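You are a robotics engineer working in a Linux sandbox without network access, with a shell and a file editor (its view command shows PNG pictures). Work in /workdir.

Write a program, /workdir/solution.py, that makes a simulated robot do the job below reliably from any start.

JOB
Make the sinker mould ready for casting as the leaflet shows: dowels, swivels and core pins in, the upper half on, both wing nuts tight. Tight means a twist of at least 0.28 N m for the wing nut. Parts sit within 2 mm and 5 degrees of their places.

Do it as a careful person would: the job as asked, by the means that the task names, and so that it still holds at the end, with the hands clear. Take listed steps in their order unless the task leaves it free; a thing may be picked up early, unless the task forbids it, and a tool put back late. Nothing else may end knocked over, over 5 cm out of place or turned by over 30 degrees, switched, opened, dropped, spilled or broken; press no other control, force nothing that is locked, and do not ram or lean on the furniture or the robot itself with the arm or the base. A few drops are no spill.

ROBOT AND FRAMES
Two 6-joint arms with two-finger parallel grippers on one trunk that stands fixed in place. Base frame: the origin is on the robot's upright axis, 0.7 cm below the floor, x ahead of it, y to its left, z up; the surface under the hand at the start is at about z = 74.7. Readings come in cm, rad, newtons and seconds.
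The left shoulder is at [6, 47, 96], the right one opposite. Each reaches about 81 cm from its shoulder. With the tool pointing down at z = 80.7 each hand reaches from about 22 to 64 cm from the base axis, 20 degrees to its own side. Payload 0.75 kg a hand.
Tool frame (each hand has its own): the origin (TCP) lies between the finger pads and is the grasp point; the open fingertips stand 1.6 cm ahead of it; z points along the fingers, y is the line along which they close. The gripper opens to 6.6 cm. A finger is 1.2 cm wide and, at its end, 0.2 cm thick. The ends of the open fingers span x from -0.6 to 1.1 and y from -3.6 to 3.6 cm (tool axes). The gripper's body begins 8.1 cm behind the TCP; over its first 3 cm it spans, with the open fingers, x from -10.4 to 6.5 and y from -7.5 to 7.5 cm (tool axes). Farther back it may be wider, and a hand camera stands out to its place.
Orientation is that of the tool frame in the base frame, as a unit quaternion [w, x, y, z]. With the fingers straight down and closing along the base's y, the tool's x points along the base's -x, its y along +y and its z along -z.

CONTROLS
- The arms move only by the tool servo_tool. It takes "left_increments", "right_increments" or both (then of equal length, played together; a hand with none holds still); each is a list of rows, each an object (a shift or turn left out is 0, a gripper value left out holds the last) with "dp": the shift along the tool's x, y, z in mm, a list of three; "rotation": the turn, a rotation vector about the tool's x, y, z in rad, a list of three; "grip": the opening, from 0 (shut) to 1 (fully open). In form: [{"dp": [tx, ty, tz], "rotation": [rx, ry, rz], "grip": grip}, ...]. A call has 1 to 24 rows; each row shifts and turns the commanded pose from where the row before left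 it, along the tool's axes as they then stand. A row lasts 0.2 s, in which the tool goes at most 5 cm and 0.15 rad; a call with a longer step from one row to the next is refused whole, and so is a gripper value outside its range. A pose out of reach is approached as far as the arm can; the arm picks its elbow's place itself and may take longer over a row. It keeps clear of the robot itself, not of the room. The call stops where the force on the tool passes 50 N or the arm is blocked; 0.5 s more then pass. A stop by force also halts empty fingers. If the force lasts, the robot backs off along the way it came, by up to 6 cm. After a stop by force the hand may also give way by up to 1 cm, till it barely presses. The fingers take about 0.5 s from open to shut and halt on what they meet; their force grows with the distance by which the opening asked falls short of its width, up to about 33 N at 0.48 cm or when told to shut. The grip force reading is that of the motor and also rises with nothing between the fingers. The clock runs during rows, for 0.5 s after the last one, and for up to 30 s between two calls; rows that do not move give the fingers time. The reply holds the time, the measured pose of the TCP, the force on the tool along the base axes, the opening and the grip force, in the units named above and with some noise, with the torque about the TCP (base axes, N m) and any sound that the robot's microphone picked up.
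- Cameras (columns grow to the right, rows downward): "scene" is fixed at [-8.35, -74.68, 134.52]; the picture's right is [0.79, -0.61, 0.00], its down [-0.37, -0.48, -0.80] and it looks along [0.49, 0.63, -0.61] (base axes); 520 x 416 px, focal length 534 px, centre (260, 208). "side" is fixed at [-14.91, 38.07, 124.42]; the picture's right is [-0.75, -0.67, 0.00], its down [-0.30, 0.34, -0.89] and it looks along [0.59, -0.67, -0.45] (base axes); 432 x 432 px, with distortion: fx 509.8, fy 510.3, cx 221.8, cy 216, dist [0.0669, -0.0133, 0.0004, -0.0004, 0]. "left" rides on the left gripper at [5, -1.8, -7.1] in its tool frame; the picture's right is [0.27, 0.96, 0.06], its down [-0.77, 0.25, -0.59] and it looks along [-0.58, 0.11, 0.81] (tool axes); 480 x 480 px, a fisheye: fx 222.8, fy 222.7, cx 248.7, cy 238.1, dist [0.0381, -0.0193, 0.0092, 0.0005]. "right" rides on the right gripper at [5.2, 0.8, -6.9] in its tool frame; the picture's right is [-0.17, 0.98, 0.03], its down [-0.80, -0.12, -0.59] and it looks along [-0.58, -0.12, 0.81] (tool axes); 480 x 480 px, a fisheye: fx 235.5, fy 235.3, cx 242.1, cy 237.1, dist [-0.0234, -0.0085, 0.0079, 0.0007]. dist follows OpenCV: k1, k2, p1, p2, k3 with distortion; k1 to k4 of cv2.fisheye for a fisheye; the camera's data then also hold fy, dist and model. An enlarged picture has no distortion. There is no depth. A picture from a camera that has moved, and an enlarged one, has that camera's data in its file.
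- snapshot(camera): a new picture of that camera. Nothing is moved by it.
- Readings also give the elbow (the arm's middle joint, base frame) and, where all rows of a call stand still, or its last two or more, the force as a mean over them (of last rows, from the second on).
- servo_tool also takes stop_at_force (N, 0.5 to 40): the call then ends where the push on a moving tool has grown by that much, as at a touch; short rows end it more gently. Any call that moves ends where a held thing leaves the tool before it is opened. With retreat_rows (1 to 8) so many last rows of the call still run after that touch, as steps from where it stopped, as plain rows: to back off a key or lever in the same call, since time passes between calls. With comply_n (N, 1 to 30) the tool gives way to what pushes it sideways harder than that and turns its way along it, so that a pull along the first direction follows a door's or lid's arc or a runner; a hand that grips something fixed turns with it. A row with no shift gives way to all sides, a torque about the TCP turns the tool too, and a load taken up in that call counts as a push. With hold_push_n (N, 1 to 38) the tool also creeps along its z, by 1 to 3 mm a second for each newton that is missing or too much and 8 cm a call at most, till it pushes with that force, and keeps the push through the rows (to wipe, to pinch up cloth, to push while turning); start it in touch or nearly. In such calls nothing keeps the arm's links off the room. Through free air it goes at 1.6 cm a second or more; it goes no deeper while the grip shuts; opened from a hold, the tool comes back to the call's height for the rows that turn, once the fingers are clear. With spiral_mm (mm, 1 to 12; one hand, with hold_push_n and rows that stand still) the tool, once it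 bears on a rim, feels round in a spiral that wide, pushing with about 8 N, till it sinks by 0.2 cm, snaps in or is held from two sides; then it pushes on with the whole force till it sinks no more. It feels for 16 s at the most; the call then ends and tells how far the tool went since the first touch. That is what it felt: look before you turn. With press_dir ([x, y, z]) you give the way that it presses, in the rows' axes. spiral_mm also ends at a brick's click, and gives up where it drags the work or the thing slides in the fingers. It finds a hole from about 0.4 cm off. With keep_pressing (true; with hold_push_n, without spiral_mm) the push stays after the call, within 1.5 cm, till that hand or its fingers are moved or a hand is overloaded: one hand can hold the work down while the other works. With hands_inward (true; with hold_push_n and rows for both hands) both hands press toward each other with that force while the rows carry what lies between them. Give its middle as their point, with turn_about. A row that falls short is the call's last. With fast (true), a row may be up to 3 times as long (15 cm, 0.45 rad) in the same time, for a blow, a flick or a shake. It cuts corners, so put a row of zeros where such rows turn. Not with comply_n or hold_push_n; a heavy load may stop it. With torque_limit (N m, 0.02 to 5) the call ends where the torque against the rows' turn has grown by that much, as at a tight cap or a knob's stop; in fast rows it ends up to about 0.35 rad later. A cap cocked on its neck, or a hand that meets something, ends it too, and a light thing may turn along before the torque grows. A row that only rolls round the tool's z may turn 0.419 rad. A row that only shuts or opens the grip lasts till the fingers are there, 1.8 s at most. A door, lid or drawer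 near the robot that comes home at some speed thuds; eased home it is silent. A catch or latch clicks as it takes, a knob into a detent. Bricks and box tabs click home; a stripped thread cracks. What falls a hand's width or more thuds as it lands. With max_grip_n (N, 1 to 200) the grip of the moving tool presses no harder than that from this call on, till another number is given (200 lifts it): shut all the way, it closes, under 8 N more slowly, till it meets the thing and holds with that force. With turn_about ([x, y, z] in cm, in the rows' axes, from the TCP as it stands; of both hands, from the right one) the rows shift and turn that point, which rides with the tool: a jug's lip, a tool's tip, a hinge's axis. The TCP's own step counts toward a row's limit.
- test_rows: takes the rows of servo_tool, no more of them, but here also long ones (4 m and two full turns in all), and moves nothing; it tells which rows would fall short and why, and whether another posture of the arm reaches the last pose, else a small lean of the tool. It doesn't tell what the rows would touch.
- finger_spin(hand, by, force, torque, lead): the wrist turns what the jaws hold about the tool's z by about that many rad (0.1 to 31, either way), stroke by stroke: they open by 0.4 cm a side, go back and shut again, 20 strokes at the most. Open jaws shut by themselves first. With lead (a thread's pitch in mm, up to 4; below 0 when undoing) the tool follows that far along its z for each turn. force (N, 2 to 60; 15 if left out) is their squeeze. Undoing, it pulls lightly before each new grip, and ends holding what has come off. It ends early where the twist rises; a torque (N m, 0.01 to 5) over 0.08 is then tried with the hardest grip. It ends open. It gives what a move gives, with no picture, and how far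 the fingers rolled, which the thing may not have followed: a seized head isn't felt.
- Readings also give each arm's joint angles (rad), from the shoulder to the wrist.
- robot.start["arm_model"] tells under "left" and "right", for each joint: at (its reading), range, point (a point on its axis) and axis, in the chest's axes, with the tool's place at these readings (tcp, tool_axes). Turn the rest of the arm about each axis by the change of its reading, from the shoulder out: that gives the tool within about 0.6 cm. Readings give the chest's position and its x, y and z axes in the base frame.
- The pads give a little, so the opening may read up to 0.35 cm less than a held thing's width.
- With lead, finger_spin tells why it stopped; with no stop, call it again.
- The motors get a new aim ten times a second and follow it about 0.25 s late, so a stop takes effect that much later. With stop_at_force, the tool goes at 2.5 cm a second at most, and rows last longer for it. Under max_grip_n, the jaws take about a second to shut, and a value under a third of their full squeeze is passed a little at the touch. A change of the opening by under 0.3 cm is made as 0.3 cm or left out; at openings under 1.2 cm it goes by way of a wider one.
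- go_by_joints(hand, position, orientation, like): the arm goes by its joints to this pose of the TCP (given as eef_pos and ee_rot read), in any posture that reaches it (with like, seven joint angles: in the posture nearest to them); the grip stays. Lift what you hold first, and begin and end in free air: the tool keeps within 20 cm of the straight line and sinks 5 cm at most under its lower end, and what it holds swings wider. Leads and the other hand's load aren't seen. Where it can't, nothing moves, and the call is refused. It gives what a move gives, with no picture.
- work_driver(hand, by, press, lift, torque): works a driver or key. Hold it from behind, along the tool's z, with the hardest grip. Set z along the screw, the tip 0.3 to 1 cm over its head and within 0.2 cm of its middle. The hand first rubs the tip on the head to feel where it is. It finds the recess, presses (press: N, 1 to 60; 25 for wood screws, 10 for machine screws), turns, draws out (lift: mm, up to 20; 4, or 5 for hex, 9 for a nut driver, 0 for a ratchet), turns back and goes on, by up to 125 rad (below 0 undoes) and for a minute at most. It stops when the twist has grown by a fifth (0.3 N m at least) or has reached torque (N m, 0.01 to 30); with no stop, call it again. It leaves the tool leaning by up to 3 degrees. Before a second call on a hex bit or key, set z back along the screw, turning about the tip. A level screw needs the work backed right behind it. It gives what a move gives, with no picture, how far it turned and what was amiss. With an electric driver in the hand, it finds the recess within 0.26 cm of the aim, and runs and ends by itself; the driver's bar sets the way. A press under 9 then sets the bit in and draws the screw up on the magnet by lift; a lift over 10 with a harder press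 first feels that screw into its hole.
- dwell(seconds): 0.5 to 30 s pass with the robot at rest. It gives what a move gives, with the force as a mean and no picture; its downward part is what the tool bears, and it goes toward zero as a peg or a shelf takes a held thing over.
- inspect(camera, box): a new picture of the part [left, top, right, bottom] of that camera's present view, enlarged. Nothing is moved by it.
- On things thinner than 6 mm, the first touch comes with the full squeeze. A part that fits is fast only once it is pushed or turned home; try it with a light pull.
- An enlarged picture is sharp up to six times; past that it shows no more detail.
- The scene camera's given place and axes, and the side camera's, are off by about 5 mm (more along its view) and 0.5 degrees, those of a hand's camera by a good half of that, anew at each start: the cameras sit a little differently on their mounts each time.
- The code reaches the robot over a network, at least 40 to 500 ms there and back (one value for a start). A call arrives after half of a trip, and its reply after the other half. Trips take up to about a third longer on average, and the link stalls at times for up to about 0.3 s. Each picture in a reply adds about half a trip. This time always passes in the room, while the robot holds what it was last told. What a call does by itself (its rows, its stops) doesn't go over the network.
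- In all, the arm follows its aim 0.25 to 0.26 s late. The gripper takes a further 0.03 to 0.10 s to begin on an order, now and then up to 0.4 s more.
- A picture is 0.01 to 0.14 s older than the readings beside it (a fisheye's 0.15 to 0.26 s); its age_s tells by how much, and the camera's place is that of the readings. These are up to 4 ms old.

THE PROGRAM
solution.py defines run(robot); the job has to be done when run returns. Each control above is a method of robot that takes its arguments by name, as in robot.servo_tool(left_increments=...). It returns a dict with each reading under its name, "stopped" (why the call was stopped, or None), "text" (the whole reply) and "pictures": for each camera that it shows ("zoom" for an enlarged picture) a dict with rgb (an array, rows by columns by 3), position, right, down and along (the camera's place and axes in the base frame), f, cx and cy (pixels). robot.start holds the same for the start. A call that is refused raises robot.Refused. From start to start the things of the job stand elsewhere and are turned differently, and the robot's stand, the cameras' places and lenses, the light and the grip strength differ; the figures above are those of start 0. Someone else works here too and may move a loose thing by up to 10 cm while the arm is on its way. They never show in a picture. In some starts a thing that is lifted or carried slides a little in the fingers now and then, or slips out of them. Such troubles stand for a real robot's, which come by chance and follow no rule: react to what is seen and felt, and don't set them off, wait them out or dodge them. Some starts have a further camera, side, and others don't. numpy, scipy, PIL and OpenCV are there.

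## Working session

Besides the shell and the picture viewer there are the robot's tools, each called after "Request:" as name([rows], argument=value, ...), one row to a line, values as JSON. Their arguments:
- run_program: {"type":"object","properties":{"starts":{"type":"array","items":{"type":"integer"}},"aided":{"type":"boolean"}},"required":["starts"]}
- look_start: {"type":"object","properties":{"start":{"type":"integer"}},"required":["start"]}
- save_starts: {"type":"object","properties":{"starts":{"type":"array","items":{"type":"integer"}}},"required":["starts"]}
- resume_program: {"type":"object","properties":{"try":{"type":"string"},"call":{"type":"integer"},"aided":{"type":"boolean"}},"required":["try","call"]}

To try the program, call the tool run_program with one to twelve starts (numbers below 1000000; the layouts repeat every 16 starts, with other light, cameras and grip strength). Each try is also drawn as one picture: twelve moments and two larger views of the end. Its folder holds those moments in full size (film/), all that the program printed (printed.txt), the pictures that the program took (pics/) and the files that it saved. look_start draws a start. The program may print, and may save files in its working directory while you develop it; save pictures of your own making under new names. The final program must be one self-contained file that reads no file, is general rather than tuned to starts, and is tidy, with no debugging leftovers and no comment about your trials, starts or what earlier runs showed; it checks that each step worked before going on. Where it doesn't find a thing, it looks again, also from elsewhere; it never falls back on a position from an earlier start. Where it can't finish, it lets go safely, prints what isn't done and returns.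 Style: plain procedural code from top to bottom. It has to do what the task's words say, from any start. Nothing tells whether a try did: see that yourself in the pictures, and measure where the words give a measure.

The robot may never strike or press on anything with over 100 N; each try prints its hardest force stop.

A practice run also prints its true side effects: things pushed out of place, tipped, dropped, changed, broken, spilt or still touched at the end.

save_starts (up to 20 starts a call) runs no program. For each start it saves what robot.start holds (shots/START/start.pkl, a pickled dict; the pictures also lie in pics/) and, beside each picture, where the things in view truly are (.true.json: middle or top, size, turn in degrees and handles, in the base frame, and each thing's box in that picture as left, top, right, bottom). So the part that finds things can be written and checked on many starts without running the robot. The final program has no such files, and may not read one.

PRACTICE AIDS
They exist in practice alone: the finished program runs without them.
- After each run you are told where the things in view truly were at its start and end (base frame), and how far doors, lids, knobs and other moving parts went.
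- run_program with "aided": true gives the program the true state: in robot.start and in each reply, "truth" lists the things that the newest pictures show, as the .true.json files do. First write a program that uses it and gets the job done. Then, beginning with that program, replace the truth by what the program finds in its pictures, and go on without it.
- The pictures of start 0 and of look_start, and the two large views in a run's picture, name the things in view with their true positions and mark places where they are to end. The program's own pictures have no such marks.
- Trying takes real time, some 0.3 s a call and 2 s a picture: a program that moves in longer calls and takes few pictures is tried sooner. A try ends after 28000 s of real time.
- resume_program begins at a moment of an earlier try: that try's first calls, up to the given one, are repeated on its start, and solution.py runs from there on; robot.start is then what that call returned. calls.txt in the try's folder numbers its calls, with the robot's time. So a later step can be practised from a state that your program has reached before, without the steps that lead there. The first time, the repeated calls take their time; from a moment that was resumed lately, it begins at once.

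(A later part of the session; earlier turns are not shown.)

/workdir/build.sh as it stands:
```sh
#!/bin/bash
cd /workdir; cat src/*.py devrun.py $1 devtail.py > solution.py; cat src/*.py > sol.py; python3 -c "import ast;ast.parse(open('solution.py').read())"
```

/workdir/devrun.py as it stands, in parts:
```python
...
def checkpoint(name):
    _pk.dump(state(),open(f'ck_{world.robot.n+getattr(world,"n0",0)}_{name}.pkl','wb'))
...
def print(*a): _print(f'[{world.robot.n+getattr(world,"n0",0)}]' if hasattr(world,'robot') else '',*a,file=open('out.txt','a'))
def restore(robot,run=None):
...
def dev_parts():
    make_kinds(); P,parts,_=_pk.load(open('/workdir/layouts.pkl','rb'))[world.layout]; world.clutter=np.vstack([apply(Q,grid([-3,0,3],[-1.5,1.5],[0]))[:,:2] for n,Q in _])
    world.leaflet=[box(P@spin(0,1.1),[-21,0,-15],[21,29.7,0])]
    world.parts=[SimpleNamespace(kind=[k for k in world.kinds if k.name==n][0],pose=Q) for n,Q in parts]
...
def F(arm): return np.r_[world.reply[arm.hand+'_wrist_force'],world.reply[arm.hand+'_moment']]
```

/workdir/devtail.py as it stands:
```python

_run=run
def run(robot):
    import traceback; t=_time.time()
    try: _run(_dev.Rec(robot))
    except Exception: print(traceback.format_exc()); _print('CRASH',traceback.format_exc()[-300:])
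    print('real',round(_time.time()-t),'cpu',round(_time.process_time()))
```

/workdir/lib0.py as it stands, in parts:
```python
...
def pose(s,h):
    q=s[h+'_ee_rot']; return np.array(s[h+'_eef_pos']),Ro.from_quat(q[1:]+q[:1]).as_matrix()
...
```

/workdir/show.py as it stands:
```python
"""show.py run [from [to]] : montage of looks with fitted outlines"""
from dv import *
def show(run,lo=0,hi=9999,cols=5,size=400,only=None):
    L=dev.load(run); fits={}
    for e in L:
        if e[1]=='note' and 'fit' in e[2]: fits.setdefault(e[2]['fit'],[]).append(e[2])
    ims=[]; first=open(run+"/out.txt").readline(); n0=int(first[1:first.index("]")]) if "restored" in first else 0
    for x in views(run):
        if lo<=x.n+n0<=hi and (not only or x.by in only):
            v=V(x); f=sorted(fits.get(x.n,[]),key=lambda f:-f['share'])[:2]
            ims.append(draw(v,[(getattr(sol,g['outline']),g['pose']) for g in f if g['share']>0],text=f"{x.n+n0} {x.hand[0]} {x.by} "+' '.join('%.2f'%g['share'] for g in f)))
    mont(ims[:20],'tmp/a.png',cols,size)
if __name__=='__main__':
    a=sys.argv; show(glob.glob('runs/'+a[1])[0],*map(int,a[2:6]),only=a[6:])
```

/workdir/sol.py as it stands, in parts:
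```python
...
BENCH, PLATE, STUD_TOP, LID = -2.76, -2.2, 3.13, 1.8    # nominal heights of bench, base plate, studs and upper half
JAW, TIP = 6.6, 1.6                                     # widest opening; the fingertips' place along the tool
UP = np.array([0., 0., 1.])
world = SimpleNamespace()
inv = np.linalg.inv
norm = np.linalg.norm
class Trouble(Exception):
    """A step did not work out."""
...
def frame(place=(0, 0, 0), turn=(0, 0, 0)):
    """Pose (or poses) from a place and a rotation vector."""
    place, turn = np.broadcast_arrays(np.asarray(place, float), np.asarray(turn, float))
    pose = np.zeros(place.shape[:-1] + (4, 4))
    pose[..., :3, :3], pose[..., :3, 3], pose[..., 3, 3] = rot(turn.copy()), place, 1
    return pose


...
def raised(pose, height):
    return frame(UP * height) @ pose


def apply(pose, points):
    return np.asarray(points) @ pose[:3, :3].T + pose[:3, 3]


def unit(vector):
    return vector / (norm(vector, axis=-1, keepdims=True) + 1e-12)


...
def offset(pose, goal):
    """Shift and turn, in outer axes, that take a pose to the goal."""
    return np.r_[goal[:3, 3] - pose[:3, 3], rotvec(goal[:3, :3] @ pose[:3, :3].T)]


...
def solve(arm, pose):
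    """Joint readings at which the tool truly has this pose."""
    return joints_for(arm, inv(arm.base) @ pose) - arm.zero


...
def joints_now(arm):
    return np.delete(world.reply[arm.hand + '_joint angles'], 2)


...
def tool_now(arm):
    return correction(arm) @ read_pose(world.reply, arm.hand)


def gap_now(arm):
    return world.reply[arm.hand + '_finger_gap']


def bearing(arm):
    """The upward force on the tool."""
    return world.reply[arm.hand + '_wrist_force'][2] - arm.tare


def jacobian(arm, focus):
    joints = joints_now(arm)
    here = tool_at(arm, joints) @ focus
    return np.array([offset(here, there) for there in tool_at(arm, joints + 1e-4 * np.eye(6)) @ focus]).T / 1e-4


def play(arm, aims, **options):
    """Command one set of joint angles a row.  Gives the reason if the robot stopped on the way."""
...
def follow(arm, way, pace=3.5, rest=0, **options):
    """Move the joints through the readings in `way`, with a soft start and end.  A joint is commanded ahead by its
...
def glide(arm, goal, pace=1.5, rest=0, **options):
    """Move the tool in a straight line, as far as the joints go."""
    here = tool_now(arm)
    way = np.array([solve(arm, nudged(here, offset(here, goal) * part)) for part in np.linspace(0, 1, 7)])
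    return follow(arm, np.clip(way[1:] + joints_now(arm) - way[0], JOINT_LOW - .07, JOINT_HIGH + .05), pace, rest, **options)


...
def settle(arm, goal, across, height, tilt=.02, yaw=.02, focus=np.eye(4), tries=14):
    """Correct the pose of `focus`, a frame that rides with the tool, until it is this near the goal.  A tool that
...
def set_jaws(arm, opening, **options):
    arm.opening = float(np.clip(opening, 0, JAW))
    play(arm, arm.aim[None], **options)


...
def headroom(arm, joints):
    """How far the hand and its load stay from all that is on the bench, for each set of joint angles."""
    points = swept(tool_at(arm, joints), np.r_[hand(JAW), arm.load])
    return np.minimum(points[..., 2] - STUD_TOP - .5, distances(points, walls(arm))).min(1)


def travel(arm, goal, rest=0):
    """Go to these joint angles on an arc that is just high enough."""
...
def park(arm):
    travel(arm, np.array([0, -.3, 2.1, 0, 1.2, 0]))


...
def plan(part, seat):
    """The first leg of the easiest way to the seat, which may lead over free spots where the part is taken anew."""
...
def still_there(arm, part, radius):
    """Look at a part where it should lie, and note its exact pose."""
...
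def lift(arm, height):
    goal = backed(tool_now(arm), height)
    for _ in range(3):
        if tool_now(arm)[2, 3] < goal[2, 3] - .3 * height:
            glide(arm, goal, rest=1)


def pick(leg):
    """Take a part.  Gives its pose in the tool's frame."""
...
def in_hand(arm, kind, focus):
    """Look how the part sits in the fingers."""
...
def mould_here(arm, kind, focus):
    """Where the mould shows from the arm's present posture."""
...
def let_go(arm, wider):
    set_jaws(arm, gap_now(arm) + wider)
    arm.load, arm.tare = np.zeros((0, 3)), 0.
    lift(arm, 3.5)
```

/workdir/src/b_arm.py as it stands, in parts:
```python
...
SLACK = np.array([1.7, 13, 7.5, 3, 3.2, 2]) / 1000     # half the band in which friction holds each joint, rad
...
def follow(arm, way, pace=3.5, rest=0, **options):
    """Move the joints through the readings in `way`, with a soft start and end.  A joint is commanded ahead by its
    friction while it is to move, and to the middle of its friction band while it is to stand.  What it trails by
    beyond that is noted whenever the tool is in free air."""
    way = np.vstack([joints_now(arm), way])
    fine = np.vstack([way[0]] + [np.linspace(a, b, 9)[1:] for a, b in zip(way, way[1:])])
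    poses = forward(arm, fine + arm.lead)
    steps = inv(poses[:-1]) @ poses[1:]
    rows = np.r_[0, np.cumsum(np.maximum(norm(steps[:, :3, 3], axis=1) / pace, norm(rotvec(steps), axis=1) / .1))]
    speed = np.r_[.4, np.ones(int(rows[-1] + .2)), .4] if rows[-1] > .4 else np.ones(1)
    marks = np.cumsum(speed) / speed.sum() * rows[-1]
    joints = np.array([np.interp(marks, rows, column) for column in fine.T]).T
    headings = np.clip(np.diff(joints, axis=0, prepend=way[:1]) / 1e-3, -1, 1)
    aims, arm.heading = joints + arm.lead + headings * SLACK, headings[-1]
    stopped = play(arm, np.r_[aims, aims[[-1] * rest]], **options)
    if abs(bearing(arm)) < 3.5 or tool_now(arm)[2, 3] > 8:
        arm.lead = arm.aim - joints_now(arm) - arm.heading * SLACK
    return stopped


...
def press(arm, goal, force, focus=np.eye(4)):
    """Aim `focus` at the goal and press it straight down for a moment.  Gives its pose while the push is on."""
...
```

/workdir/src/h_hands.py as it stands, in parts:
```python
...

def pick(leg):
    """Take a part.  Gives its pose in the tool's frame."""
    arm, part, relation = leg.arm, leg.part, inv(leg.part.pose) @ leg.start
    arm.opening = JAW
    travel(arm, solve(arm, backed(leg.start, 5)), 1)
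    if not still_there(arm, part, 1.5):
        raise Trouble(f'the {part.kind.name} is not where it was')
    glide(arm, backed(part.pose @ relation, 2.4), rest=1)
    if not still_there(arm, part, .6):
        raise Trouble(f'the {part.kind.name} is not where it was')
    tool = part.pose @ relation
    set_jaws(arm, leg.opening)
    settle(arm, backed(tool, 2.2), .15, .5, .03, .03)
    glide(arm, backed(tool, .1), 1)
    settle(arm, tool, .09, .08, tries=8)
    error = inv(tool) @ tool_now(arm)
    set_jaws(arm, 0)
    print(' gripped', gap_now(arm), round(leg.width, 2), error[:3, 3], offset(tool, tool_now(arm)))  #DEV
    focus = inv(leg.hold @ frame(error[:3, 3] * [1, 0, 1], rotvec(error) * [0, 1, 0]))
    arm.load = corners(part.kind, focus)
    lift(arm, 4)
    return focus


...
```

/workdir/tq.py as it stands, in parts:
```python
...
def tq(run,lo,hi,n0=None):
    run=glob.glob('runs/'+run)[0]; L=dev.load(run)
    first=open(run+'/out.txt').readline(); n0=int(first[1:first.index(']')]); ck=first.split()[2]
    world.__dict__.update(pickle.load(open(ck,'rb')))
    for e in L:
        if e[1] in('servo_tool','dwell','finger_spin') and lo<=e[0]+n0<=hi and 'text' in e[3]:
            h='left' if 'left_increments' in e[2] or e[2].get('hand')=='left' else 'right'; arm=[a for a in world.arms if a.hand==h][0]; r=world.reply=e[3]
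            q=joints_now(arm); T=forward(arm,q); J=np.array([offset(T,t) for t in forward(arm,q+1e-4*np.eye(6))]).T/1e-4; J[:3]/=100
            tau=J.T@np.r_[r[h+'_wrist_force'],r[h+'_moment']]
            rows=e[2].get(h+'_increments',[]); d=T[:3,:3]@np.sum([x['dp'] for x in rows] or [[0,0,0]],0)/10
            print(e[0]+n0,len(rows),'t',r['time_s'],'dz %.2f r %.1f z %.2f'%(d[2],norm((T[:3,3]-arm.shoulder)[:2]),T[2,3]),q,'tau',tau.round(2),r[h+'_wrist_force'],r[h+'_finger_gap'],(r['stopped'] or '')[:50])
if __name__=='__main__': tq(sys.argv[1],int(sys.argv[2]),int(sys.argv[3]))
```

```bash
cd /workdir && grep -v settle runs/021_start0/out.txt | cut -c1-220
```

```text
[289] restored /workdir/runs/020_start0/ck_289_cor.pkl 0.03
[293]  seen upper half [ 0.011  0.064 -0.069 -0.002 -0.     0.002] 0.95
[295]  seen upper half [ 0.017 -0.035 -0.006 -0.     0.    -0.001] 0.96
[299]  gripped 5.24 5.26 [-0.008  0.016 -0.02 ] [-0.005 -0.027  0.001  0.001 -0.003 -0.   ]
[301]  held [-0.036  0.048  0.009  0.001 -0.006 -0.003] 0.97 5.24 -6.6
[301] lifted r 50.9 z 2.39 [ 0.876  0.754  1.312 -0.037  1.091  1.183] aim-q [  3.003 -23.82  -21.28    7.843   5.449   0.477] tau [ 0.17  3.21  1.47  0.08 -0.2   0.02] [ 0.1 -0.7 -6.6] 5.24
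[302] up r 50.6 z 4.41 [ 0.876  0.724  1.297 -0.038  1.159  1.182] aim-q [  3.114 -26.444 -20.34    8.843   1.132  -0.374] tau [ 0.15  2.47  1.01  0.02 -0.3  -0.01] [ 0.4 -0.9 -5.3] 5.24
[303] up r 50.3 z 6.39 [ 0.876  0.696  1.278 -0.038  1.223  1.182] aim-q [  3.114 -24.068 -23.953   7.963   8.37   -1.629] tau [-0.16  2.33  0.99 -0.08 -0.3  -0.02] [ 0.8 -0.4 -5. ] 5.24
[304] up r 50.0 z 8.46 [ 0.876  0.67   1.253 -0.04   1.293  1.182] aim-q [  3.113 -21.568 -25.624   9.89    5.54   -1.403] tau [ 0.32  2.48  1.22  0.11 -0.22 -0.01] [-0.3 -0.6 -5.2] 5.24
[305] swung r 50.2 z 8.84 [-0.003  0.663  1.248 -0.021  1.292  1.171] aim-q [  4.361  -1.568 -13.124  -9.1     3.34    9.499] tau [-0.09  1.72  0.59 -0.13 -0.28 -0.  ] [ 1.5  0.2 -3.6] 5.24
[307] out r 38.2 z 12.06 [-0.007  0.244  1.829 -0.019  1.124  1.161] aim-q [ 2.916 18.099 -3.944 -8.825 -3.637 11.783] tau [ 0.37  1.08  0.54  0.1  -0.07 -0.06] [ 0.7 -0.8 -2.7] 5.24
[308]   up r 38.2 z 13.85 [-0.007  0.222  1.796 -0.017  1.189  1.164] aim-q [  5.721 -11.787 -20.013 -14.488   2.912  18.556] tau [ 0.06  2.21  1.31 -0.01 -0.28  0.02] [ 0.5 -0.2 -6.1] 5.24
[309]   up r 38.2 z 16.02 [-0.007  0.195  1.756 -0.021  1.258  1.173] aim-q [  8.008 -13.307 -17.575 -16.919  -0.988  17.665] tau [ 0.19  1.99  1.24  0.04 -0.25  0.  ] [ 0.4 -0.5 -5.5] 5.24
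[311] out r 44.1 z 12.11 [-0.005  0.424  1.545 -0.017  1.236  1.166] aim-q [  9.011   9.568   4.537 -11.659 -11.211  12.407] tau [ 0.36  1.2   0.61  0.11 -0.05 -0.01] [ 0.5 -0.8 -2.6] 5.24
[312]   up r 44.1 z 13.61 [-0.005  0.408  1.517 -0.028  1.285  1.178] aim-q [  8.866 -21.98  -15.145 -11.945  -0.648   9.782] tau [ 0.07  2.69  1.6   0.03 -0.17  0.02] [ 0.  -0.2 -6.3] 5.24
[313]   up r 44.2 z 15.91 [-0.002  0.38   1.482 -0.023  1.34   1.175] aim-q [  5.965 -22.966 -17.989  -4.842   2.316   3.26 ] tau [-0.05  2.3   1.12 -0.1  -0.34  0.  ] [ 1.1  0.1 -5.4] 5.24
[315] out r 50.1 z 11.98 [-0.003  0.628  1.201 -0.019  1.377  1.175] aim-q [  0.765   7.108  -1.324 -12.261  -3.282   7.441] tau [ 0.12  1.34  0.59 -0.   -0.1  -0.02] [ 0.8 -0.2 -2.6] 5.24
[316]   up r 50.1 z 13.55 [-0.007  0.616  1.168 -0.019  1.429  1.169] aim-q [  5.06  -25.625 -19.564 -17.149   2.721  12.608] tau [ 0.19  3.16  1.53  0.05 -0.36  0.01] [ 0.8 -0.4 -6.6] 5.24
[317]   up r 50.4 z 16.02 [-0.005  0.602  1.107 -0.026  1.494  1.18 ] aim-q [  8.6   -32.524  -5.528 -13.438  -4.916   9.891] tau [-0.02  3.37  1.8  -0.06 -0.24 -0.03] [ 0.3  0.1 -6.9] 5.24
[319] out r 53.2 z 11.96 [-0.005  0.756  0.97  -0.021  1.482  1.175] aim-q [  9.546   0.11   10.742 -12.506 -12.655   9.769] tau [-0.19  1.93  1.35 -0.06  0.27  0.03] [-1.5  0.3 -3.4] 5.24
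[320]   up r 53.0 z 13.45 [-0.003  0.742  0.946 -0.028  1.525  1.176] aim-q [  8.848 -28.775 -18.075  -8.347   0.969  12.331] tau [ 0.1   3.21  1.6   0.05 -0.24  0.01] [ 0.5 -0.2 -6.2] 5.24
[321]   up r 53.2 z 15.96 [-0.002  0.728  0.887 -0.014  1.587  1.182] aim-q [  5.793 -24.453 -27.281 -11.949   6.816   7.352] tau [-0.42  2.84  1.41 -0.25 -0.23 -0.01] [ 0.5  0.8 -5.5] 5.24
[323] out r 56.3 z 12.05 [-0.003  0.927  0.648 -0.019  1.63   1.18 ] aim-q [ 6.998  4.809 -0.775 -7.948 -2.722  6.763] tau [-0.06  1.18  0.44 -0.08 -0.19  0.  ] [ 1.2  0.1 -2.1] 5.24
[324]   up r 56.2 z 14.32 [-0.003  0.927  0.571 -0.023  1.709  1.18 ] aim-q [  7.286  -3.977  -0.642 -12.835 -10.796   6.902] tau [-0.49  3.55  2.83 -0.18  1.22 -0.01] [-6.8  0.9 -5.9] 5.24
[325]   up r 56.2 z 15.62 [-0.003  0.939  0.503 -0.023  1.763  1.18 ] aim-q [  7.323   9.573 -24.509 -10.196   7.342   9.373] tau [ 0.16  3.11  2.56 -0.    1.25  0.01] [-7.3 -0.3 -5.4] 5.24
[327] out r 53.1 z 4.40 [-0.002  1.148  0.503 -0.023  1.827  1.185] aim-q [  2.494 -28.154 -11.009 -11.255   4.616   1.578] tau [-0.12  1.4  -0.58 -0.06 -1.8   0.  ] [ 8.2  0.2 -4.7] 5.24
[328]   up r 52.9 z 6.25 [-0.002  1.126  0.487 -0.023  1.869  1.183] aim-q [  3.247 -40.108   4.991  -9.452  -9.642   6.103] tau [-0.2   2.45  0.31 -0.07 -1.37 -0.02] [ 5.6  0.4 -5.8] 5.24
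[329]   up r 52.7 z 8.06 [-0.002  1.089  0.497 -0.023  1.888  1.183] aim-q [  3.155 -33.679  -5.009  -9.675   1.133   5.695] tau [ 0.32  2.33  0.12  0.11 -1.54  0.04] [ 6.5 -0.7 -5.6] 5.24
[331] out r 53.8 z 4.63 [-0.002  1.196  0.398 -0.021  1.866  1.183] aim-q [  2.316 -57.278  46.991  -9.308 -26.374   5.837] tau [-0.09  1.67 -0.31 -0.05 -1.79  0.03] [ 8.1  0.1 -5.1] 5.24
[332]   up r 53.4 z 6.13 [-0.002  1.162  0.417 -0.023  1.892  1.183] aim-q [  2.552 -51.159  27.991 -10.315 -19.837   6.121] tau [-0.06  2.35  0.26 -0.03 -1.44  0.  ] [ 5.9  0.1 -5.7] 5.24
[333]   up r 53.4 z 8.24 [-0.003  1.121  0.424 -0.023  1.908  1.18 ] aim-q [  3.171 -46.248  20.991  -8.811 -13.73    9.033] tau [-0.29  2.97  1.19 -0.12 -0.58  0.02] [ 0.5  0.5 -5.9] 5.24
[335] out r 53.7 z 3.69 [-0.002  1.176  0.466 -0.019  1.813  1.19 ] aim-q [  2.111 -40.612   4.991 -12.169   1.645   0.335] tau [-0.09  1.9  -0.32 -0.11 -1.86  0.05] [ 8.3  0.1 -5.7] 5.24
[336]   up r 53.5 z 5.69 [-0.002  1.141  0.469 -0.017  1.848  1.194] aim-q [  2.021 -36.594   1.991 -13.301  -4.875  -1.594] tau [ 0.08  2.51  0.84 -0.   -0.7  -0.03] [ 1.8 -0.1 -5.2] 5.24
[337]   up r 53.3 z 7.46 [-0.002  1.131  0.431 -0.019  1.901  1.19 ] aim-q [  1.967 -53.358  39.991 -11.21  -25.981   2.33 ] tau [-0.06  2.94  1.19 -0.11 -0.55  0.03] [ 0.4  0.1 -5.8] 5.24
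[337] real 84 cpu 1
```

```bash
cd /workdir && cat >> devrun.py <<'E'
def tau(arm):
    J=jacobian(arm,np.eye(4)); J[:3]/=100; R=arm.base[:3,:3]; f=F(arm); return J.T@np.r_[R@f[:3],R@f[3:]]
def rep(arm,t):
    T=tool_now(arm); print(t,'r %.1f z %.2f'%(norm((T[:3,3]-apply(arm.base,arm.shoulder))[:2]),T[2,3]),joints_now(arm),'aim-q',((arm.aim-joints_now(arm))*1000).round(),'tau',tau(arm).round(2),F(arm)[:3],gap_now(arm))
E
cat > x5.py <<'E'
def run(robot):
    restore(robot); dev_parts()
    world.parts=[p for p in world.parts if p.kind is world.lid or p.kind is world.nut]
    p=[p for p in world.parts if p.kind is world.lid][0]; seat=np.eye(4)
    l=plan(p,seat); arm=l.arm; k=p.kind; print('PLAN',k.name,arm.hand,round(l.cost,2),l.final,l.width,np.degrees(np.arccos(-l.end[2,2])).round(),solve(arm,l.start),solve(arm,l.end))
    park([a for a in world.arms if a is not arm][0])
    focus=in_hand(arm,k,pick(l)); goal=l.end@inv(l.hold); rep(arm,'lifted'); checkpoint('held')
    if (tool_now(arm)@focus)[2,3]<-1.5: return
    travel(arm,solve(arm,raised(goal,6)@inv(focus)),3); rep(arm,'over')
    world.reply=robot.dwell(seconds=5); rep(arm,'dwell')
    focus=in_hand(arm,k,focus); M=mould_here(arm,k,focus); goal=M@goal
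    arm.tare=bearing(arm); top=STUD_TOP*world.size
    glide(arm,raised(goal,top+.7)@inv(focus)); focus=in_hand(arm,p.kind,focus); rep(arm,'low'); checkpoint('over')
    glide(arm,raised(goal,top+2.7)@inv(focus),rest=3); rep(arm,'up')
    glide(arm,raised(goal,top+.7)@inv(focus),rest=3); rep(arm,'low')
    settle(arm,raised(goal,top+.3),.06,.15,.008,.005,focus)
    for z in (top-.4,top-.9,1.5,1,.5,0,-.3):
        glide(arm,raised(goal,z)@inv(focus),.4); e=offset(goal,tool_now(arm)@focus); print('down',round(z,2),e,F(arm))
        if e[2]>z+.8: break
    focus=in_hand(arm,p.kind,focus); let_go(arm,1.5); p.pose=M; set_jaws(arm,JAW); still_there(arm,p,.5)
E
./build.sh x5.py
```

```text
(no output)
```

Request:
resume_program(try="016_start14", call=81)

```text
start 14: the program ran to its end; ended at 225 s after 16 calls; force stops 0; side effects: mould top is still touched; picture: runs/022_start14/film.png
truly, at the start (base frame, cm): upper mould half middle [55.8, 24.7, 74.0], turned -100.0 degrees; black dowel pin middle [38.7, -30.4, 74.6], turned -115.0 degrees; black dowel pin middle [50.8, -14.0, 74.6], turned -165.0 degrees; brass swivel middle [39.2, 8.1, 73.5], turned 98.0 degrees; brass swivel middle [36.8, -16.2, 73.5], turned -76.0 degrees; brass swivel middle [31.8, -2.4, 73.5], turned 165.0 degrees; red core pin middle [44.1, -27.8, 73.8], turned 73.0 degrees; red core pin middle [56.9, 1.7, 73.8], turned -172.0 degrees; wing nut middle [40.1, -2.5, 74.1], turned 138.0 degrees; wing nut middle [44.2, -15.9, 74.1], turned 43.0 degrees; dowel block middle [54.6, -19.4, 73.8], turned 132.0 degrees
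truly, at the end (base frame, cm): upper mould half middle [54.2, 25.1, 74.3], turned -100.0 degrees; black dowel pin middle [38.7, -30.4, 74.6], turned -115.0 degrees; black dowel pin middle [50.8, -14.0, 74.6], turned -165.0 degrees; brass swivel middle [39.2, 8.1, 73.5], turned 98.0 degrees; brass swivel middle [36.8, -16.2, 73.5], turned -76.0 degrees; brass swivel middle [31.8, -2.4, 73.5], turned 165.0 degrees; red core pin middle [44.1, -27.8, 73.8], turned 73.0 degrees; red core pin middle [56.9, 1.7, 73.8], turned -172.0 degrees; wing nut middle [40.1, -2.5, 74.1], turned 138.0 degrees; wing nut middle [44.2, -15.9, 74.1], turned 43.0 degrees; red hook tin middle [34.1, -56.6, 73.8], turned -79.0 degrees; silver thumb nut middle [51.5, 55.2, 74.0], turned -76.0 degrees; blue jig pack middle [47.8, -58.3, 73.9], turned -54.0 degrees; silver thumb nut middle [43.9, 56.0, 74.0], turned -78.0 degrees; white postal box inner wall middle [38.2, -68.4, 73.2], turned to -0.0 degrees (shut 90.0, open 0.0); leaflet middle [76.7, -3.0, 86.3], turned -82.0 degrees
truly, parts that move: white postal box inner wall turns from 90 (shut) to 0 (open) degrees: -0 at the start, -0 to -0 on the way, -0 at the end; white postal box wall top turns from 90 (shut) to 0 (open) degrees: -0 at the start, -0 to -0 on the way, -0 at the end; white postal box front wall turns from 90 (shut) to 0 (open) degrees: -0 at the start, -0 to -0 on the way, -0 at the end; white postal box right front ear turns from 90 (shut) to 0 (open) degrees: -0 at the start, -0 to -0 on the way, -0 at the end
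```

```bash
cd /workdir && cat runs/022_start14/out.txt | cut -c1-200
```

```text
[81] restored /workdir/runs/016_start14/ck_81_sur.pkl 0.01
[81] PLAN upper half left 0.49 True 6.038457368907807 36.0 [0.196 0.952 1.247 0.738 1.026 1.189] [0.67  1.068 0.892 0.644 0.836 1.892]
[84]  seen upper half [ 0.035 -0.    -0.002 -0.001  0.001  0.   ] 0.99
[86]  seen upper half [-0.006  0.022 -0.003  0.     0.     0.   ] 0.98
[87]    settle [-0.05   0.181 -0.174] [ 0.2  0.2 -0. ] 1.5
[88]    settle [ 0.07   0.092 -0.109] [-0.1 -0.2  0. ] -0.5
[89]    settle [-0.032 -0.089 -0.109] [-0.1  0.2 -0.3] 0.6
[90]    settle [-0.022 -0.128 -0.088] [-0.3  0.1 -0.3] 0.1
[91]    settle [0.036 0.101 0.098] [ 0.  -0.1 -0.1] -0.2
[92]    settle [-0.041  0.021 -0.082] [-0.2  0.2 -0. ] 0.5
[93]  gripped 6.0 6.04 [ 0.084  0.014 -0.04 ] [ 0.051 -0.041  0.082  0.002 -0.001 -0.002]
[97]  held [ 0.04  -0.016  0.029 -0.002  0.011 -0.002] 0.99 6.0 -13.0
[97] lifted r 52.2 z -0.59 [0.197 0.93  1.272 0.707 1.077 1.239] aim-q [ -4. -76. -17.  -3.   2.   6.] tau [-0.87  5.38  0.98 -0.92 -1.84 -0.01] [  6.1  -0.9 -13. ] 6.0
[97] real 14 cpu 1
```

```bash
cd /workdir && cat > x5.py <<'E'
def run(robot):
    restore(robot)
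    p=[p for p in world.parts if p.kind is world.lid][0]; seat=np.eye(4)
    l=plan(p,seat); arm=l.arm; k=p.kind; focus=inv(l.hold); goal=l.end@inv(l.hold)
    for i in range(10):
        T=tool_now(arm); d=unit((T[:3,3]-apply(arm.base,arm.shoulder))*[1,1,0])
        glide(arm,frame(-1.5*d+UP*.3)@T,rest=1); 
        play(arm,np.array([arm.aim-[0,.04,0,0,0,0]]*2)); rep(arm,'drag')
        if arm.aim[1]-joints_now(arm)[1]>-.04 and (tool_now(arm)@focus)[2,3]>-1: break
    lift(arm,4); rep(arm,'lifted'); focus=in_hand(arm,k,focus); checkpoint('held')
    if (tool_now(arm)@focus)[2,3]<-1.5: return
    T=tool_now(arm); glide(arm,frame(-4*d+UP*10)@T,rest=1); rep(arm,'high')
    q=solve(arm,raised(goal,6)@inv(focus)); way=np.linspace(joints_now(arm),q,9); print(headroom(arm,way))
    follow(arm,way[1:],2.5,rest=3); rep(arm,'over')
    world.reply=robot.dwell(seconds=10); rep(arm,'dwell')
    focus=in_hand(arm,k,focus); M=mould_here(arm,k,focus); goal=M@goal
    arm.tare=bearing(arm); top=STUD_TOP*world.size; checkpoint('over')
    glide(arm,raised(goal,top+.7)@inv(focus)); focus=in_hand(arm,p.kind,focus); rep(arm,'low')
    glide(arm,raised(goal,top+2.7)@inv(focus),rest=3); rep(arm,'up')
    glide(arm,raised(goal,top+.7)@inv(focus),rest=3); rep(arm,'low')
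    settle(arm,raised(goal,top+.3),.06,.15,.008,.005,focus)
    for z in (top-.4,top-.9,1.5,1,.5,0,-.3):
        glide(arm,raised(goal,z)@inv(focus),.4); e=offset(goal,tool_now(arm)@focus); print('down',round(z,2),e,F(arm))
        if e[2]>z+.8: break
    focus=in_hand(arm,p.kind,focus); let_go(arm,1.5); p.pose=M; set_jaws(arm,JAW); still_there(arm,p,.5)
E
./build.sh x5.py
```

```text
(no output)
```

Request:
resume_program(try="022_start14", call=97)

```text
start 14: the program ran to its end; ended at 273 s after 30 calls; force stops 0; side effects: none; picture: runs/023_start14/film.png
truly, at the start (base frame, cm): upper mould half middle [55.8, 24.7, 74.0], turned -100.0 degrees; black dowel pin middle [38.7, -30.4, 74.6], turned -115.0 degrees; black dowel pin middle [50.8, -14.0, 74.6], turned -165.0 degrees; brass swivel middle [39.2, 8.1, 73.5], turned 98.0 degrees; brass swivel middle [36.8, -16.2, 73.5], turned -76.0 degrees; brass swivel middle [31.8, -2.4, 73.5], turned 165.0 degrees; red core pin middle [44.1, -27.8, 73.8], turned 73.0 degrees; red core pin middle [56.9, 1.7, 73.8], turned -172.0 degrees; wing nut middle [40.1, -2.5, 74.1], turned 138.0 degrees; wing nut middle [44.2, -15.9, 74.1], turned 43.0 degrees; dowel block middle [54.6, -19.4, 73.8], turned 132.0 degrees
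truly, at the end (base frame, cm): upper mould half middle [51.3, -0.7, 77.0], turned -90.0 degrees; black dowel pin middle [38.7, -30.4, 74.6], turned -115.0 degrees; black dowel pin middle [50.8, -14.0, 74.6], turned -165.0 degrees; brass swivel middle [39.2, 8.1, 73.5], turned 98.0 degrees; brass swivel middle [36.8, -16.2, 73.5], turned -76.0 degrees; brass swivel middle [31.8, -2.4, 73.5], turned 165.0 degrees; red core pin middle [44.1, -27.8, 73.8], turned 73.0 degrees; red core pin middle [56.9, 1.7, 73.8], turned -172.0 degrees; wing nut middle [40.1, -2.5, 74.1], turned 138.0 degrees; wing nut middle [44.2, -15.9, 74.1], turned 43.0 degrees; dowel block middle [54.6, -19.4, 73.8], turned 132.0 degrees; leaflet middle [76.7, -3.0, 86.3], turned -82.0 degrees; red hook tin middle [34.1, -56.6, 73.8], turned -79.0 degrees; blue jig pack middle [47.8, -58.3, 73.9], turned -54.0 degrees; white postal box inner wall middle [38.2, -68.4, 73.2], turned to -0.0 degrees (shut 90.0, open 0.0); white postal box wall top middle [38.7, -71.6, 73.2], turned to -0.0 degrees (shut 90.0, open 0.0)
truly, parts that move: white postal box inner wall turns from 90 (shut) to 0 (open) degrees: -0 at the start, -0 to -0 on the way, -0 at the end; white postal box wall top turns from 90 (shut) to 0 (open) degrees: -0 at the start, -0 to -0 on the way, -0 at the end
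```

```bash
cd /workdir && cat runs/023_start14/out.txt | cut -c1-200
```

```text
[97] restored /workdir/runs/022_start14/ck_97_held.pkl 0.02
[99] drag r 50.7 z 0.28 [0.188 0.864 1.375 0.714 1.044 1.196] aim-q [ -3. -35.  -3.  -5.  -3.   8.] tau [-0.44  3.83  0.71 -0.56 -1.28  0.  ] [ 4.  -0.9 -9.4] 6.0
[101] drag r 49.3 z 1.20 [0.183 0.801 1.466 0.719 1.016 1.162] aim-q [ -8. -36.   2.  -3.  -4.   1.] tau [-0.61  3.82  0.9  -0.67 -1.11 -0.02] [ 3.4 -0.1 -9.2] 6.0
[103] lifted r 48.9 z 4.00 [0.183 0.745 1.457 0.677 1.087 1.223] aim-q [ -4. -36.  -7.   0.  -6.   5.] tau [ 0.25  4.72  2.15 -0.89 -0.66 -0.04] [  0.2  -0.7 -10.2] 6.0
[104]  held [-0.069  0.007  0.037  0.002  0.016 -0.001] 0.99 6.0 -10.2
[105] high r 44.4 z 12.89 [0.161 0.471 1.614 0.621 1.208 1.299] aim-q [ -5. -29.  -5.  -2.   5.   9.] tau [-0.34  3.49  0.81 -0.56 -1.32  0.01] [ 4.  -1.1 -9. ] 6.0
[105] [6.561 5.719 4.953 4.269 3.672 3.162 2.741 2.409 2.162]
[106] over r 64.7 z 8.21 [0.679 0.967 0.86  0.56  0.949 2.004] aim-q [ -6.   6. -23.  10.  -4.   2.] tau [ 0.4   4.61  3.55 -0.64  1.32  0.01] [-4.1  3.5 -6.2] 6.0
[107] dwell r 64.7 z 8.21 [0.679 0.967 0.86  0.56  0.949 2.004] aim-q [ -6.   6. -23.  10.  -4.   2.] tau [ 0.12  4.83  3.73 -0.76  1.35  0.01] [-4.1  4.1 -6.5] 6.0
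[108]  held [ 0.014 -0.018  0.02   0.001 -0.001  0.   ] 0.99 6.0 -6.5
[109]  mould [0. 0. 0. 0. 0. 0.] 0.0
[111]  held [ 0.041  0.01   0.    -0.001  0.002  0.001] 0.99 6.0 0.09999999999999964
[111] low r 64.8 z 5.93 [0.672 1.005 0.869 0.588 0.911 1.97 ] aim-q [ -8.   4. -10.  16.  -1.  -3.] tau [-0.51  4.27  2.55 -0.77  0.44 -0.05] [ 0.   1.3 -6.4] 6.0
[112] up r 64.5 z 6.21 [0.672 1.004 0.857 0.576 0.946 1.991] aim-q [ -5. -52. -24.   5.   7.   4.] tau [-0.4   6.12  2.93 -0.87 -0.15  0.02] [  2.1  -1.5 -10.2] 6.0
[113] low r 64.9 z 6.15 [0.672 1.004 0.862 0.586 0.918 1.974] aim-q [ -3. -13.  -2.  16.  -6.  -9.] tau [ 0.57  3.84  2.14 -0.49  0.29 -0.03] [-0.6 -0.7 -6. ] 6.0
[113]    settle [ 0.017 -0.15  -0.536] [-0.   0.1 -0.2] 0.5
[114]    settle [0.052 0.044 0.145] [ 0.5 -0.   0.4] -0.40000000000000036
[115]    settle [0.045 0.041 0.136] [ 0.4 -0.1  0.3] -1.2999999999999998
[116] down 2.98 [-0.036 -0.015  2.828 -0.001  0.     0.005] [ 0.1   1.6  -5.8   0.07  0.02 -0.01]
[117] down 2.48 [ 0.16   0.025  3.057  0.006 -0.004 -0.001] [-4.9   5.4  -4.7   0.03  0.08 -0.11]
[118] down 1.5 [ 0.188  0.051  1.814  0.002 -0.014  0.001] [-4.    4.4  -2.7   0.18  0.14 -0.05]
[119] down 1 [ 0.057 -0.058  0.955 -0.002 -0.006 -0.   ] [-3.3   2.4  -5.8   0.02  0.05 -0.01]
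[120] down 0.5 [-0.031  0.031  0.411 -0.     0.001 -0.002] [-4.9   3.5  -5.7   0.08  0.08 -0.01]
[121] down 0 [ 0.078  0.05   0.141  0.004 -0.001  0.   ] [-2.8   1.9  -4.2  -0.05  0.1  -0.07]
[122] down -0.3 [ 0.086  0.046  0.074  0.001 -0.004 -0.002] [-6.6   4.5   0.3   0.32  0.16 -0.18]
[123]  held [-0.049 -0.004 -0.014  0.    -0.003 -0.002] 0.91 6.02 6.8
[127]  seen upper half [ 0.058  0.058  0.066 -0.001 -0.     0.   ] 0.94
[127] real 40 cpu 1
```

```bash
cd /workdir
python3 - <<'E'
import re
s=open('src/h_hands.py').read()
s=s.replace('''def pick(leg):''','''def heave(arm):
    """Raise the upper half.  The stretched arm can hold and lower it but not lift it, so it is drawn nearer until it
    comes up, and is then taken so high that the rest of the way is downhill for the shoulder."""
    start = tool_now(arm)
    inward = (apply(arm.base, arm.shoulder) - start[:3, 3]) * [1, 1, 0]
    arm.tare = -5 * world.size ** 3
    for attempt in range(12):
        arm.lead = np.array([0, -.024, -.008, 0, 0, 0])
        glide(arm, frame(.8 * UP + 1.5 * min(attempt, 1) * unit(inward)) @ tool_now(arm), rest=1)
        print('  heave', tool_now(arm)[2, 3] - start[2, 3], arm.aim - joints_now(arm))  #DEV
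        if tool_now(arm)[2, 3] > start[2, 3] + (.7 if attempt == 0 else 1.3):
            high = frame(np.clip(norm(inward) / 2 - 20, 0, 4) * unit(inward)) @ tool_now(arm)
            high[2, 3] = start[2, 3] + 11
            return glide(arm, high, rest=1)
    raise Trouble('the upper half does not come up')


def pick(leg):''')
s=s.replace('''    lift(arm, 4)
    return focus''','''    if part.kind is world.lid:
        heave(arm)
    else:
        lift(arm, 4)
    return focus''')
open('src/h_hands.py','w').write(s)
s=open('src/b_arm.py').read()
s=s.replace("arm.lead = arm.aim - joints_now(arm) - arm.heading * SLACK","arm.lead = arm.aim - joints_now(arm) - arm.heading * SLACK")
open('src/b_arm.py','w').write(s)
E
cat > x5.py <<'E'
def prelude(p,seat,h):
    l=plan(p,seat); arm=l.arm; k=p.kind; print('PLAN',k.name,arm.hand,round(l.cost,2),l.final,l.width,np.degrees(np.arccos(-l.end[2,2])).round())
    focus=in_hand(arm,k,pick(l)); goal=raised(l.end@inv(l.hold),-k.drop)
    travel(arm,solve(arm,raised(goal,h)@inv(focus)),1)
    focus=in_hand(arm,k,focus); M=mould_here(arm,k,focus); return arm,focus,M@goal,M
def run(robot):
    restore(robot)
    p=[p for p in world.parts if p.kind is world.lid][0]; seat=np.eye(4)
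    arm,focus,goal,M=prelude(p,seat,6); arm.tare=bearing(arm); top=STUD_TOP*world.size
    glide(arm,raised(goal,top+.7)@inv(focus)); focus=in_hand(arm,p.kind,focus); rep(arm,'low')
    settle(arm,raised(goal,top+.3),.06,.15,.008,.005,focus)
    for z in (top-.4,top-.9,1.5,1,.5,0,-.3):
        glide(arm,raised(goal,z)@inv(focus),.4); e=offset(goal,tool_now(arm)@focus); print('down',round(z,2),e,F(arm))
        if e[2]>z+.8: break
    press(arm,goal,10,focus)
    focus=in_hand(arm,p.kind,focus); let_go(arm,1.5); p.pose=M; set_jaws(arm,JAW); still_there(arm,p,.5); p.pose=seat; checkpoint('lid')
    p=max([p for p in world.parts if p.kind is world.nut],key=lambda p:p.pose[0,3])
    arm,focus,goal,M=prelude(p,world.nut.seats[1],2.5)
    glide(arm,raised(goal,.6)@inv(focus)); settle(arm,raised(goal,.3),.06,.15,.015,.1,focus); focus=in_hand(arm,p.kind,focus); world.dev=focus,goal; checkpoint('nut')
E
./build.sh x5.py
```

```text
(no output)
```

Request:
resume_program(try="020_start0", call=289)

```text
start 0: the program ran to its end; ended at 518 s after 77 calls; force stops 0; side effects: mould nut is still touched; picture: runs/024_start0/film.png
truly, at the start (base frame, cm): upper mould half middle [39.0, 8.0, 75.5], turned 17.0 degrees; black dowel pin middle [32.4, -3.9, 76.1], turned -64.0 degrees; black dowel pin middle [45.1, -43.2, 76.1], turned -10.0 degrees; brass swivel middle [32.4, -8.0, 75.1], turned 121.0 degrees; brass swivel middle [39.0, 2.5, 75.1], turned -68.0 degrees; brass swivel middle [44.6, -25.8, 75.1], turned 66.0 degrees; red core pin middle [40.9, -30.7, 75.3], turned -97.0 degrees; red core pin middle [33.3, -47.1, 75.3], turned 170.0 degrees; wing nut middle [33.0, -12.7, 75.6], turned 6.0 degrees; wing nut middle [36.2, -41.1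, 75.6], turned 156.0 degrees; dowel block middle [47.8, -33.5, 75.3], turned -137.0 degrees; red hook tin middle [36.9, -66.7, 75.5], turned -58.0 degrees; leaflet middle [68.4, -22.9, 87.9], turned -88.0 degrees
truly, at the end (base frame, cm): upper mould half middle [45.9, -12.4, 79.5], turned -93.0 degrees; black dowel pin middle [48.0, -5.8, 77.4], turned -77.0 degrees; black dowel pin middle [47.3, -19.5, 77.4], turned 12.0 degrees; brass swivel middle [44.1, -12.4, 77.3], turned 87.0 degrees; brass swivel middle [44.5, -7.0, 77.3], turned -91.0 degrees; brass swivel middle [43.9, -17.8, 77.3], turned 87.0 degrees; red core pin middle [44.4, -9.7, 77.3], turned -93.0 degrees; red core pin middle [44.1, -15.1, 77.3], turned -93.0 degrees; wing nut middle [33.0, -12.7, 75.6], turned 6.0 degrees; wing nut middle [45.5, -20.5, 81.4], turned 86.0 degrees; dowel block middle [47.8, -33.5, 75.3], turned -137.0 degrees; leaflet middle [68.4, -22.9, 87.9], turned -88.0 degrees; silver thumb nut middle [42.3, 46.3, 75.6], turned -74.0 degrees; silver thumb nut middle [48.7, 45.4, 75.6], turned -74.0 degrees; washer rest middle [51.9, 60.5, 75.3], turned -93.0 degrees; boat reel frame middle [49.8, 77.9, 79.3], turned -93.0 degrees
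```

```bash
cd /workdir && cat runs/024_start0/out.txt | cut -c1-170; python3 show.py 024_start0 300 400 4 400
```

```text
[289] restored /workdir/runs/020_start0/ck_289_cor.pkl 0.02
[289] PLAN upper half right 1.33 True 5.259716400290809 24.0
[292]  seen upper half [ 0.139 -0.065 -0.132  0.004  0.002  0.001] 0.96
[294]  seen upper half [-0.003  0.01  -0.019 -0.     0.    -0.   ] 0.92
[295]    settle [-0.139 -0.053  0.081] [0.1 0.2 0.5] 2.0
[296]    settle [ 0.211 -0.154 -0.19 ] [-0.2 -0.   0.1] 1.0
[297]    settle [-0.171  0.057  0.303] [0.2 0.3 0.5] 0.1
[298]    settle [ 0.063  0.027 -0.18 ] [ 0.3  0.3 -0.2] -1.1
[299]    settle [-0.158  0.016  0.241] [0.3 0.5 0.1] -1.3
[300]    settle [-0.16   0.046  0.291] [ 0.3  0.6 -0.2] -0.3
[301]    settle [-0.04   0.052  0.19 ] [0.4 0.2 0.3] -1.3
[302]    settle [ 0.137 -0.069 -0.251] [ 0.2 -0.1  0.1] -0.8
[303]    settle [-0.075  0.112  0.302] [ 0.1  0.4 -0.2] 0.0
[305]  gripped 5.24 5.26 [ 0.057  0.042 -0.034] [-0.057 -0.058  0.019 -0.002 -0.003  0.002]
[306]   heave 0.02762876997286412 [-0.    -0.044 -0.014  0.009  0.009 -0.004]
[307]   heave 0.05111879381173878 [ 0.003 -0.047 -0.006  0.007  0.001  0.003]
[308]   heave 0.11453850862625359 [ 0.004 -0.046 -0.01   0.01   0.001  0.002]
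[309]   heave 1.1709398985739057 [ 0.004 -0.033 -0.001  0.007 -0.001  0.003]
[310]   heave 2.4557747363303832 [ 0.001 -0.029 -0.003  0.007 -0.004 -0.003]
[312]  held [ 0.017 -0.006 -0.015 -0.004 -0.005  0.003] 0.92 5.24 -0.8572101147047668
[314]  held [ 0.02  -0.003  0.002  0.     0.003 -0.001] 0.9 5.24 0.8427898852952334
[315]  mould [0. 0. 0. 0. 0. 0.] 0.0
[317]  held [-0.001 -0.005  0.017  0.001 -0.002 -0.001] 0.91 5.24 -4.642789885295233
[317] low r 53.0 z 5.93 [ 0.81   1.073  0.623 -0.272  1.778  2.414] aim-q [  5.   4.  47. -20. -19.  15.] tau [-0.01  2.23  1.26  0.26  0.08 -0.03] [-1.1 -1.  -3.8] 5.24
[317]    settle [-0.082 -0.023 -0.425] [0.1 0.4 0. ] -4.642789885295233
[318]    settle [ 0.036 -0.047 -0.435] [0.1 0.2 0.1] -4.342789885295233
[319]    settle [ 0.047 -0.047 -0.455] [0.1 0.2 0.1] -4.942789885295233
[320]    settle [ 0.086 -0.025 -0.505] [0.1 0.2 0.1] -4.0427898852952335
[321]    settle [ 0.076 -0.026 -0.505] [0.1 0.2 0.1] -4.5427898852952335
[322]    settle [ 0.102 -0.032 -0.545] [0.1 0.3 0.2] -4.342789885295233
[323]    settle [-0.094  0.165  0.386] [0.3 0.7 0.1] -4.242789885295233
[324]    settle [-0.09   0.15   0.376] [ 0.1  0.9 -0.1] -5.0427898852952335
[325]    settle [ 0.111  0.079 -0.055] [-0.1  0.5 -0. ] -4.942789885295233
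[326]    settle [ 0.269  0.005 -0.495] [-0.1  0.1  0. ] -4.242789885295233
[327]    settle [ 0.269  0.015 -0.505] [-0.1  0.1  0. ] -4.242789885295233
[328]    settle [ 0.164  0.101 -0.175] [0.1 0.4 0. ] -5.342789885295233
[329]    settle [ 0.153  0.11  -0.145] [0.1 0.4 0. ] -4.742789885295233
[330]    settle [ 0.211  0.033 -0.445] [-0.2  0.3  0. ] -4.842789885295233
[332] down 2.54 [ 0.052 -0.129  2.325 -0.    -0.008 -0.   ] [ 3.1   2.9  -4.   -0.05  0.05  0.01]
[333] down 2.04 [ 0.136 -0.125  1.994 -0.005 -0.01   0.002] [-1.9  -2.5  -2.4  -0.06  0.01  0.02]
[334] down 1.5 [-0.045 -0.09   1.535 -0.003 -0.002 -0.001] [-3.2  -4.4   2.   -0.02 -0.12 -0.02]
[335] down 1 [-0.035  0.049  1.495  0.009 -0.001  0.   ] [-1.2  -0.4   9.2   0.11 -0.07 -0.01]
[336] down 0.5 [-0.041  0.051  1.496  0.011 -0.002  0.   ] [-5.8  -6.9   9.1  -0.28  0.04  0.  ]
[337]    press 10 [-0.032  0.072  1.456] 1.456 [-12.0, -9.9, 25.4]
[339]  held [ 0.     0.038 -0.021 -0.004 -0.002  0.003] 0.93 5.24 4.057210114704767
[343]  seen upper half [ 0.084 -0.557  0.019 -0.001  0.004 -0.004] 0.35
[343] PLAN wing nut right 0.0 True 1.5497378679428275 0.0
[345]  seen wing nut [-0.034 -0.11   0.104  0.005 -0.    -0.001] 0.84
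[347]  seen wing nut [-0.007  0.033  0.012  0.002 -0.001  0.003] 0.78
[348]    settle [-0.189  0.303  0.022] [0.7 0.3 0.6] 1.3
[349]    settle [-0.147  0.204  0.08 ] [ 0.2  0.  -0.1] -1.1
[350]    settle [-0.043  0.139  0.059] [ 0.  -0.3 -0.3] 0.1
[351]    settle [-0.139 -0.352  0.021] [-0.3 -0.1  0.3] 2.4
[352]    settle [ 0.041 -0.215  0.022] [-0.  -0.6  0.3] -1.3
[353]    settle [0.017 0.075 0.005] [ 0.9 -0.5 -0.2] -1.4
[354]  gripped 1.4 1.55 [ 0.076 -0.011  0.004] [-0.044 -0.095 -0.005 -0.016  0.011  0.003]
[356]  held [-0.044  0.021  0.052  0.005 -0.01   0.005] 0.97 1.4 -2.3
[358]  held [ 0.028 -0.028  0.015 -0.003 -0.001  0.   ] 0.9 1.4 0.0
[359]  mould [-0.006  0.1   -0.003 -0.    -0.    -0.   ] 0.28
[360]    settle [ 0.021  0.169 -0.152] [0.1 0.3 0.1] 1.5
[361]    settle [-0.059  0.086  0.007] [-0.1  0.3  0.4] 4.4
[362]    settle [-0.047  0.093 -0.003] [-0.2  0.3  0.8] 4.5
[363]    settle [-0.034  0.081 -0.004] [-0.3  0.2  0.8] 3.1
[364]    settle [-0.034  0.081 -0.004] [-0.3  0.2  0.8] 3.0
[365]    settle [0.02  0.008 0.005] [-0.4  0.2  0.8] 4.0
[366]  held [-0.037 -0.027  0.001 -0.003  0.002 -0.004] 0.96 1.4 4.0
[366] real 83 cpu 5
```

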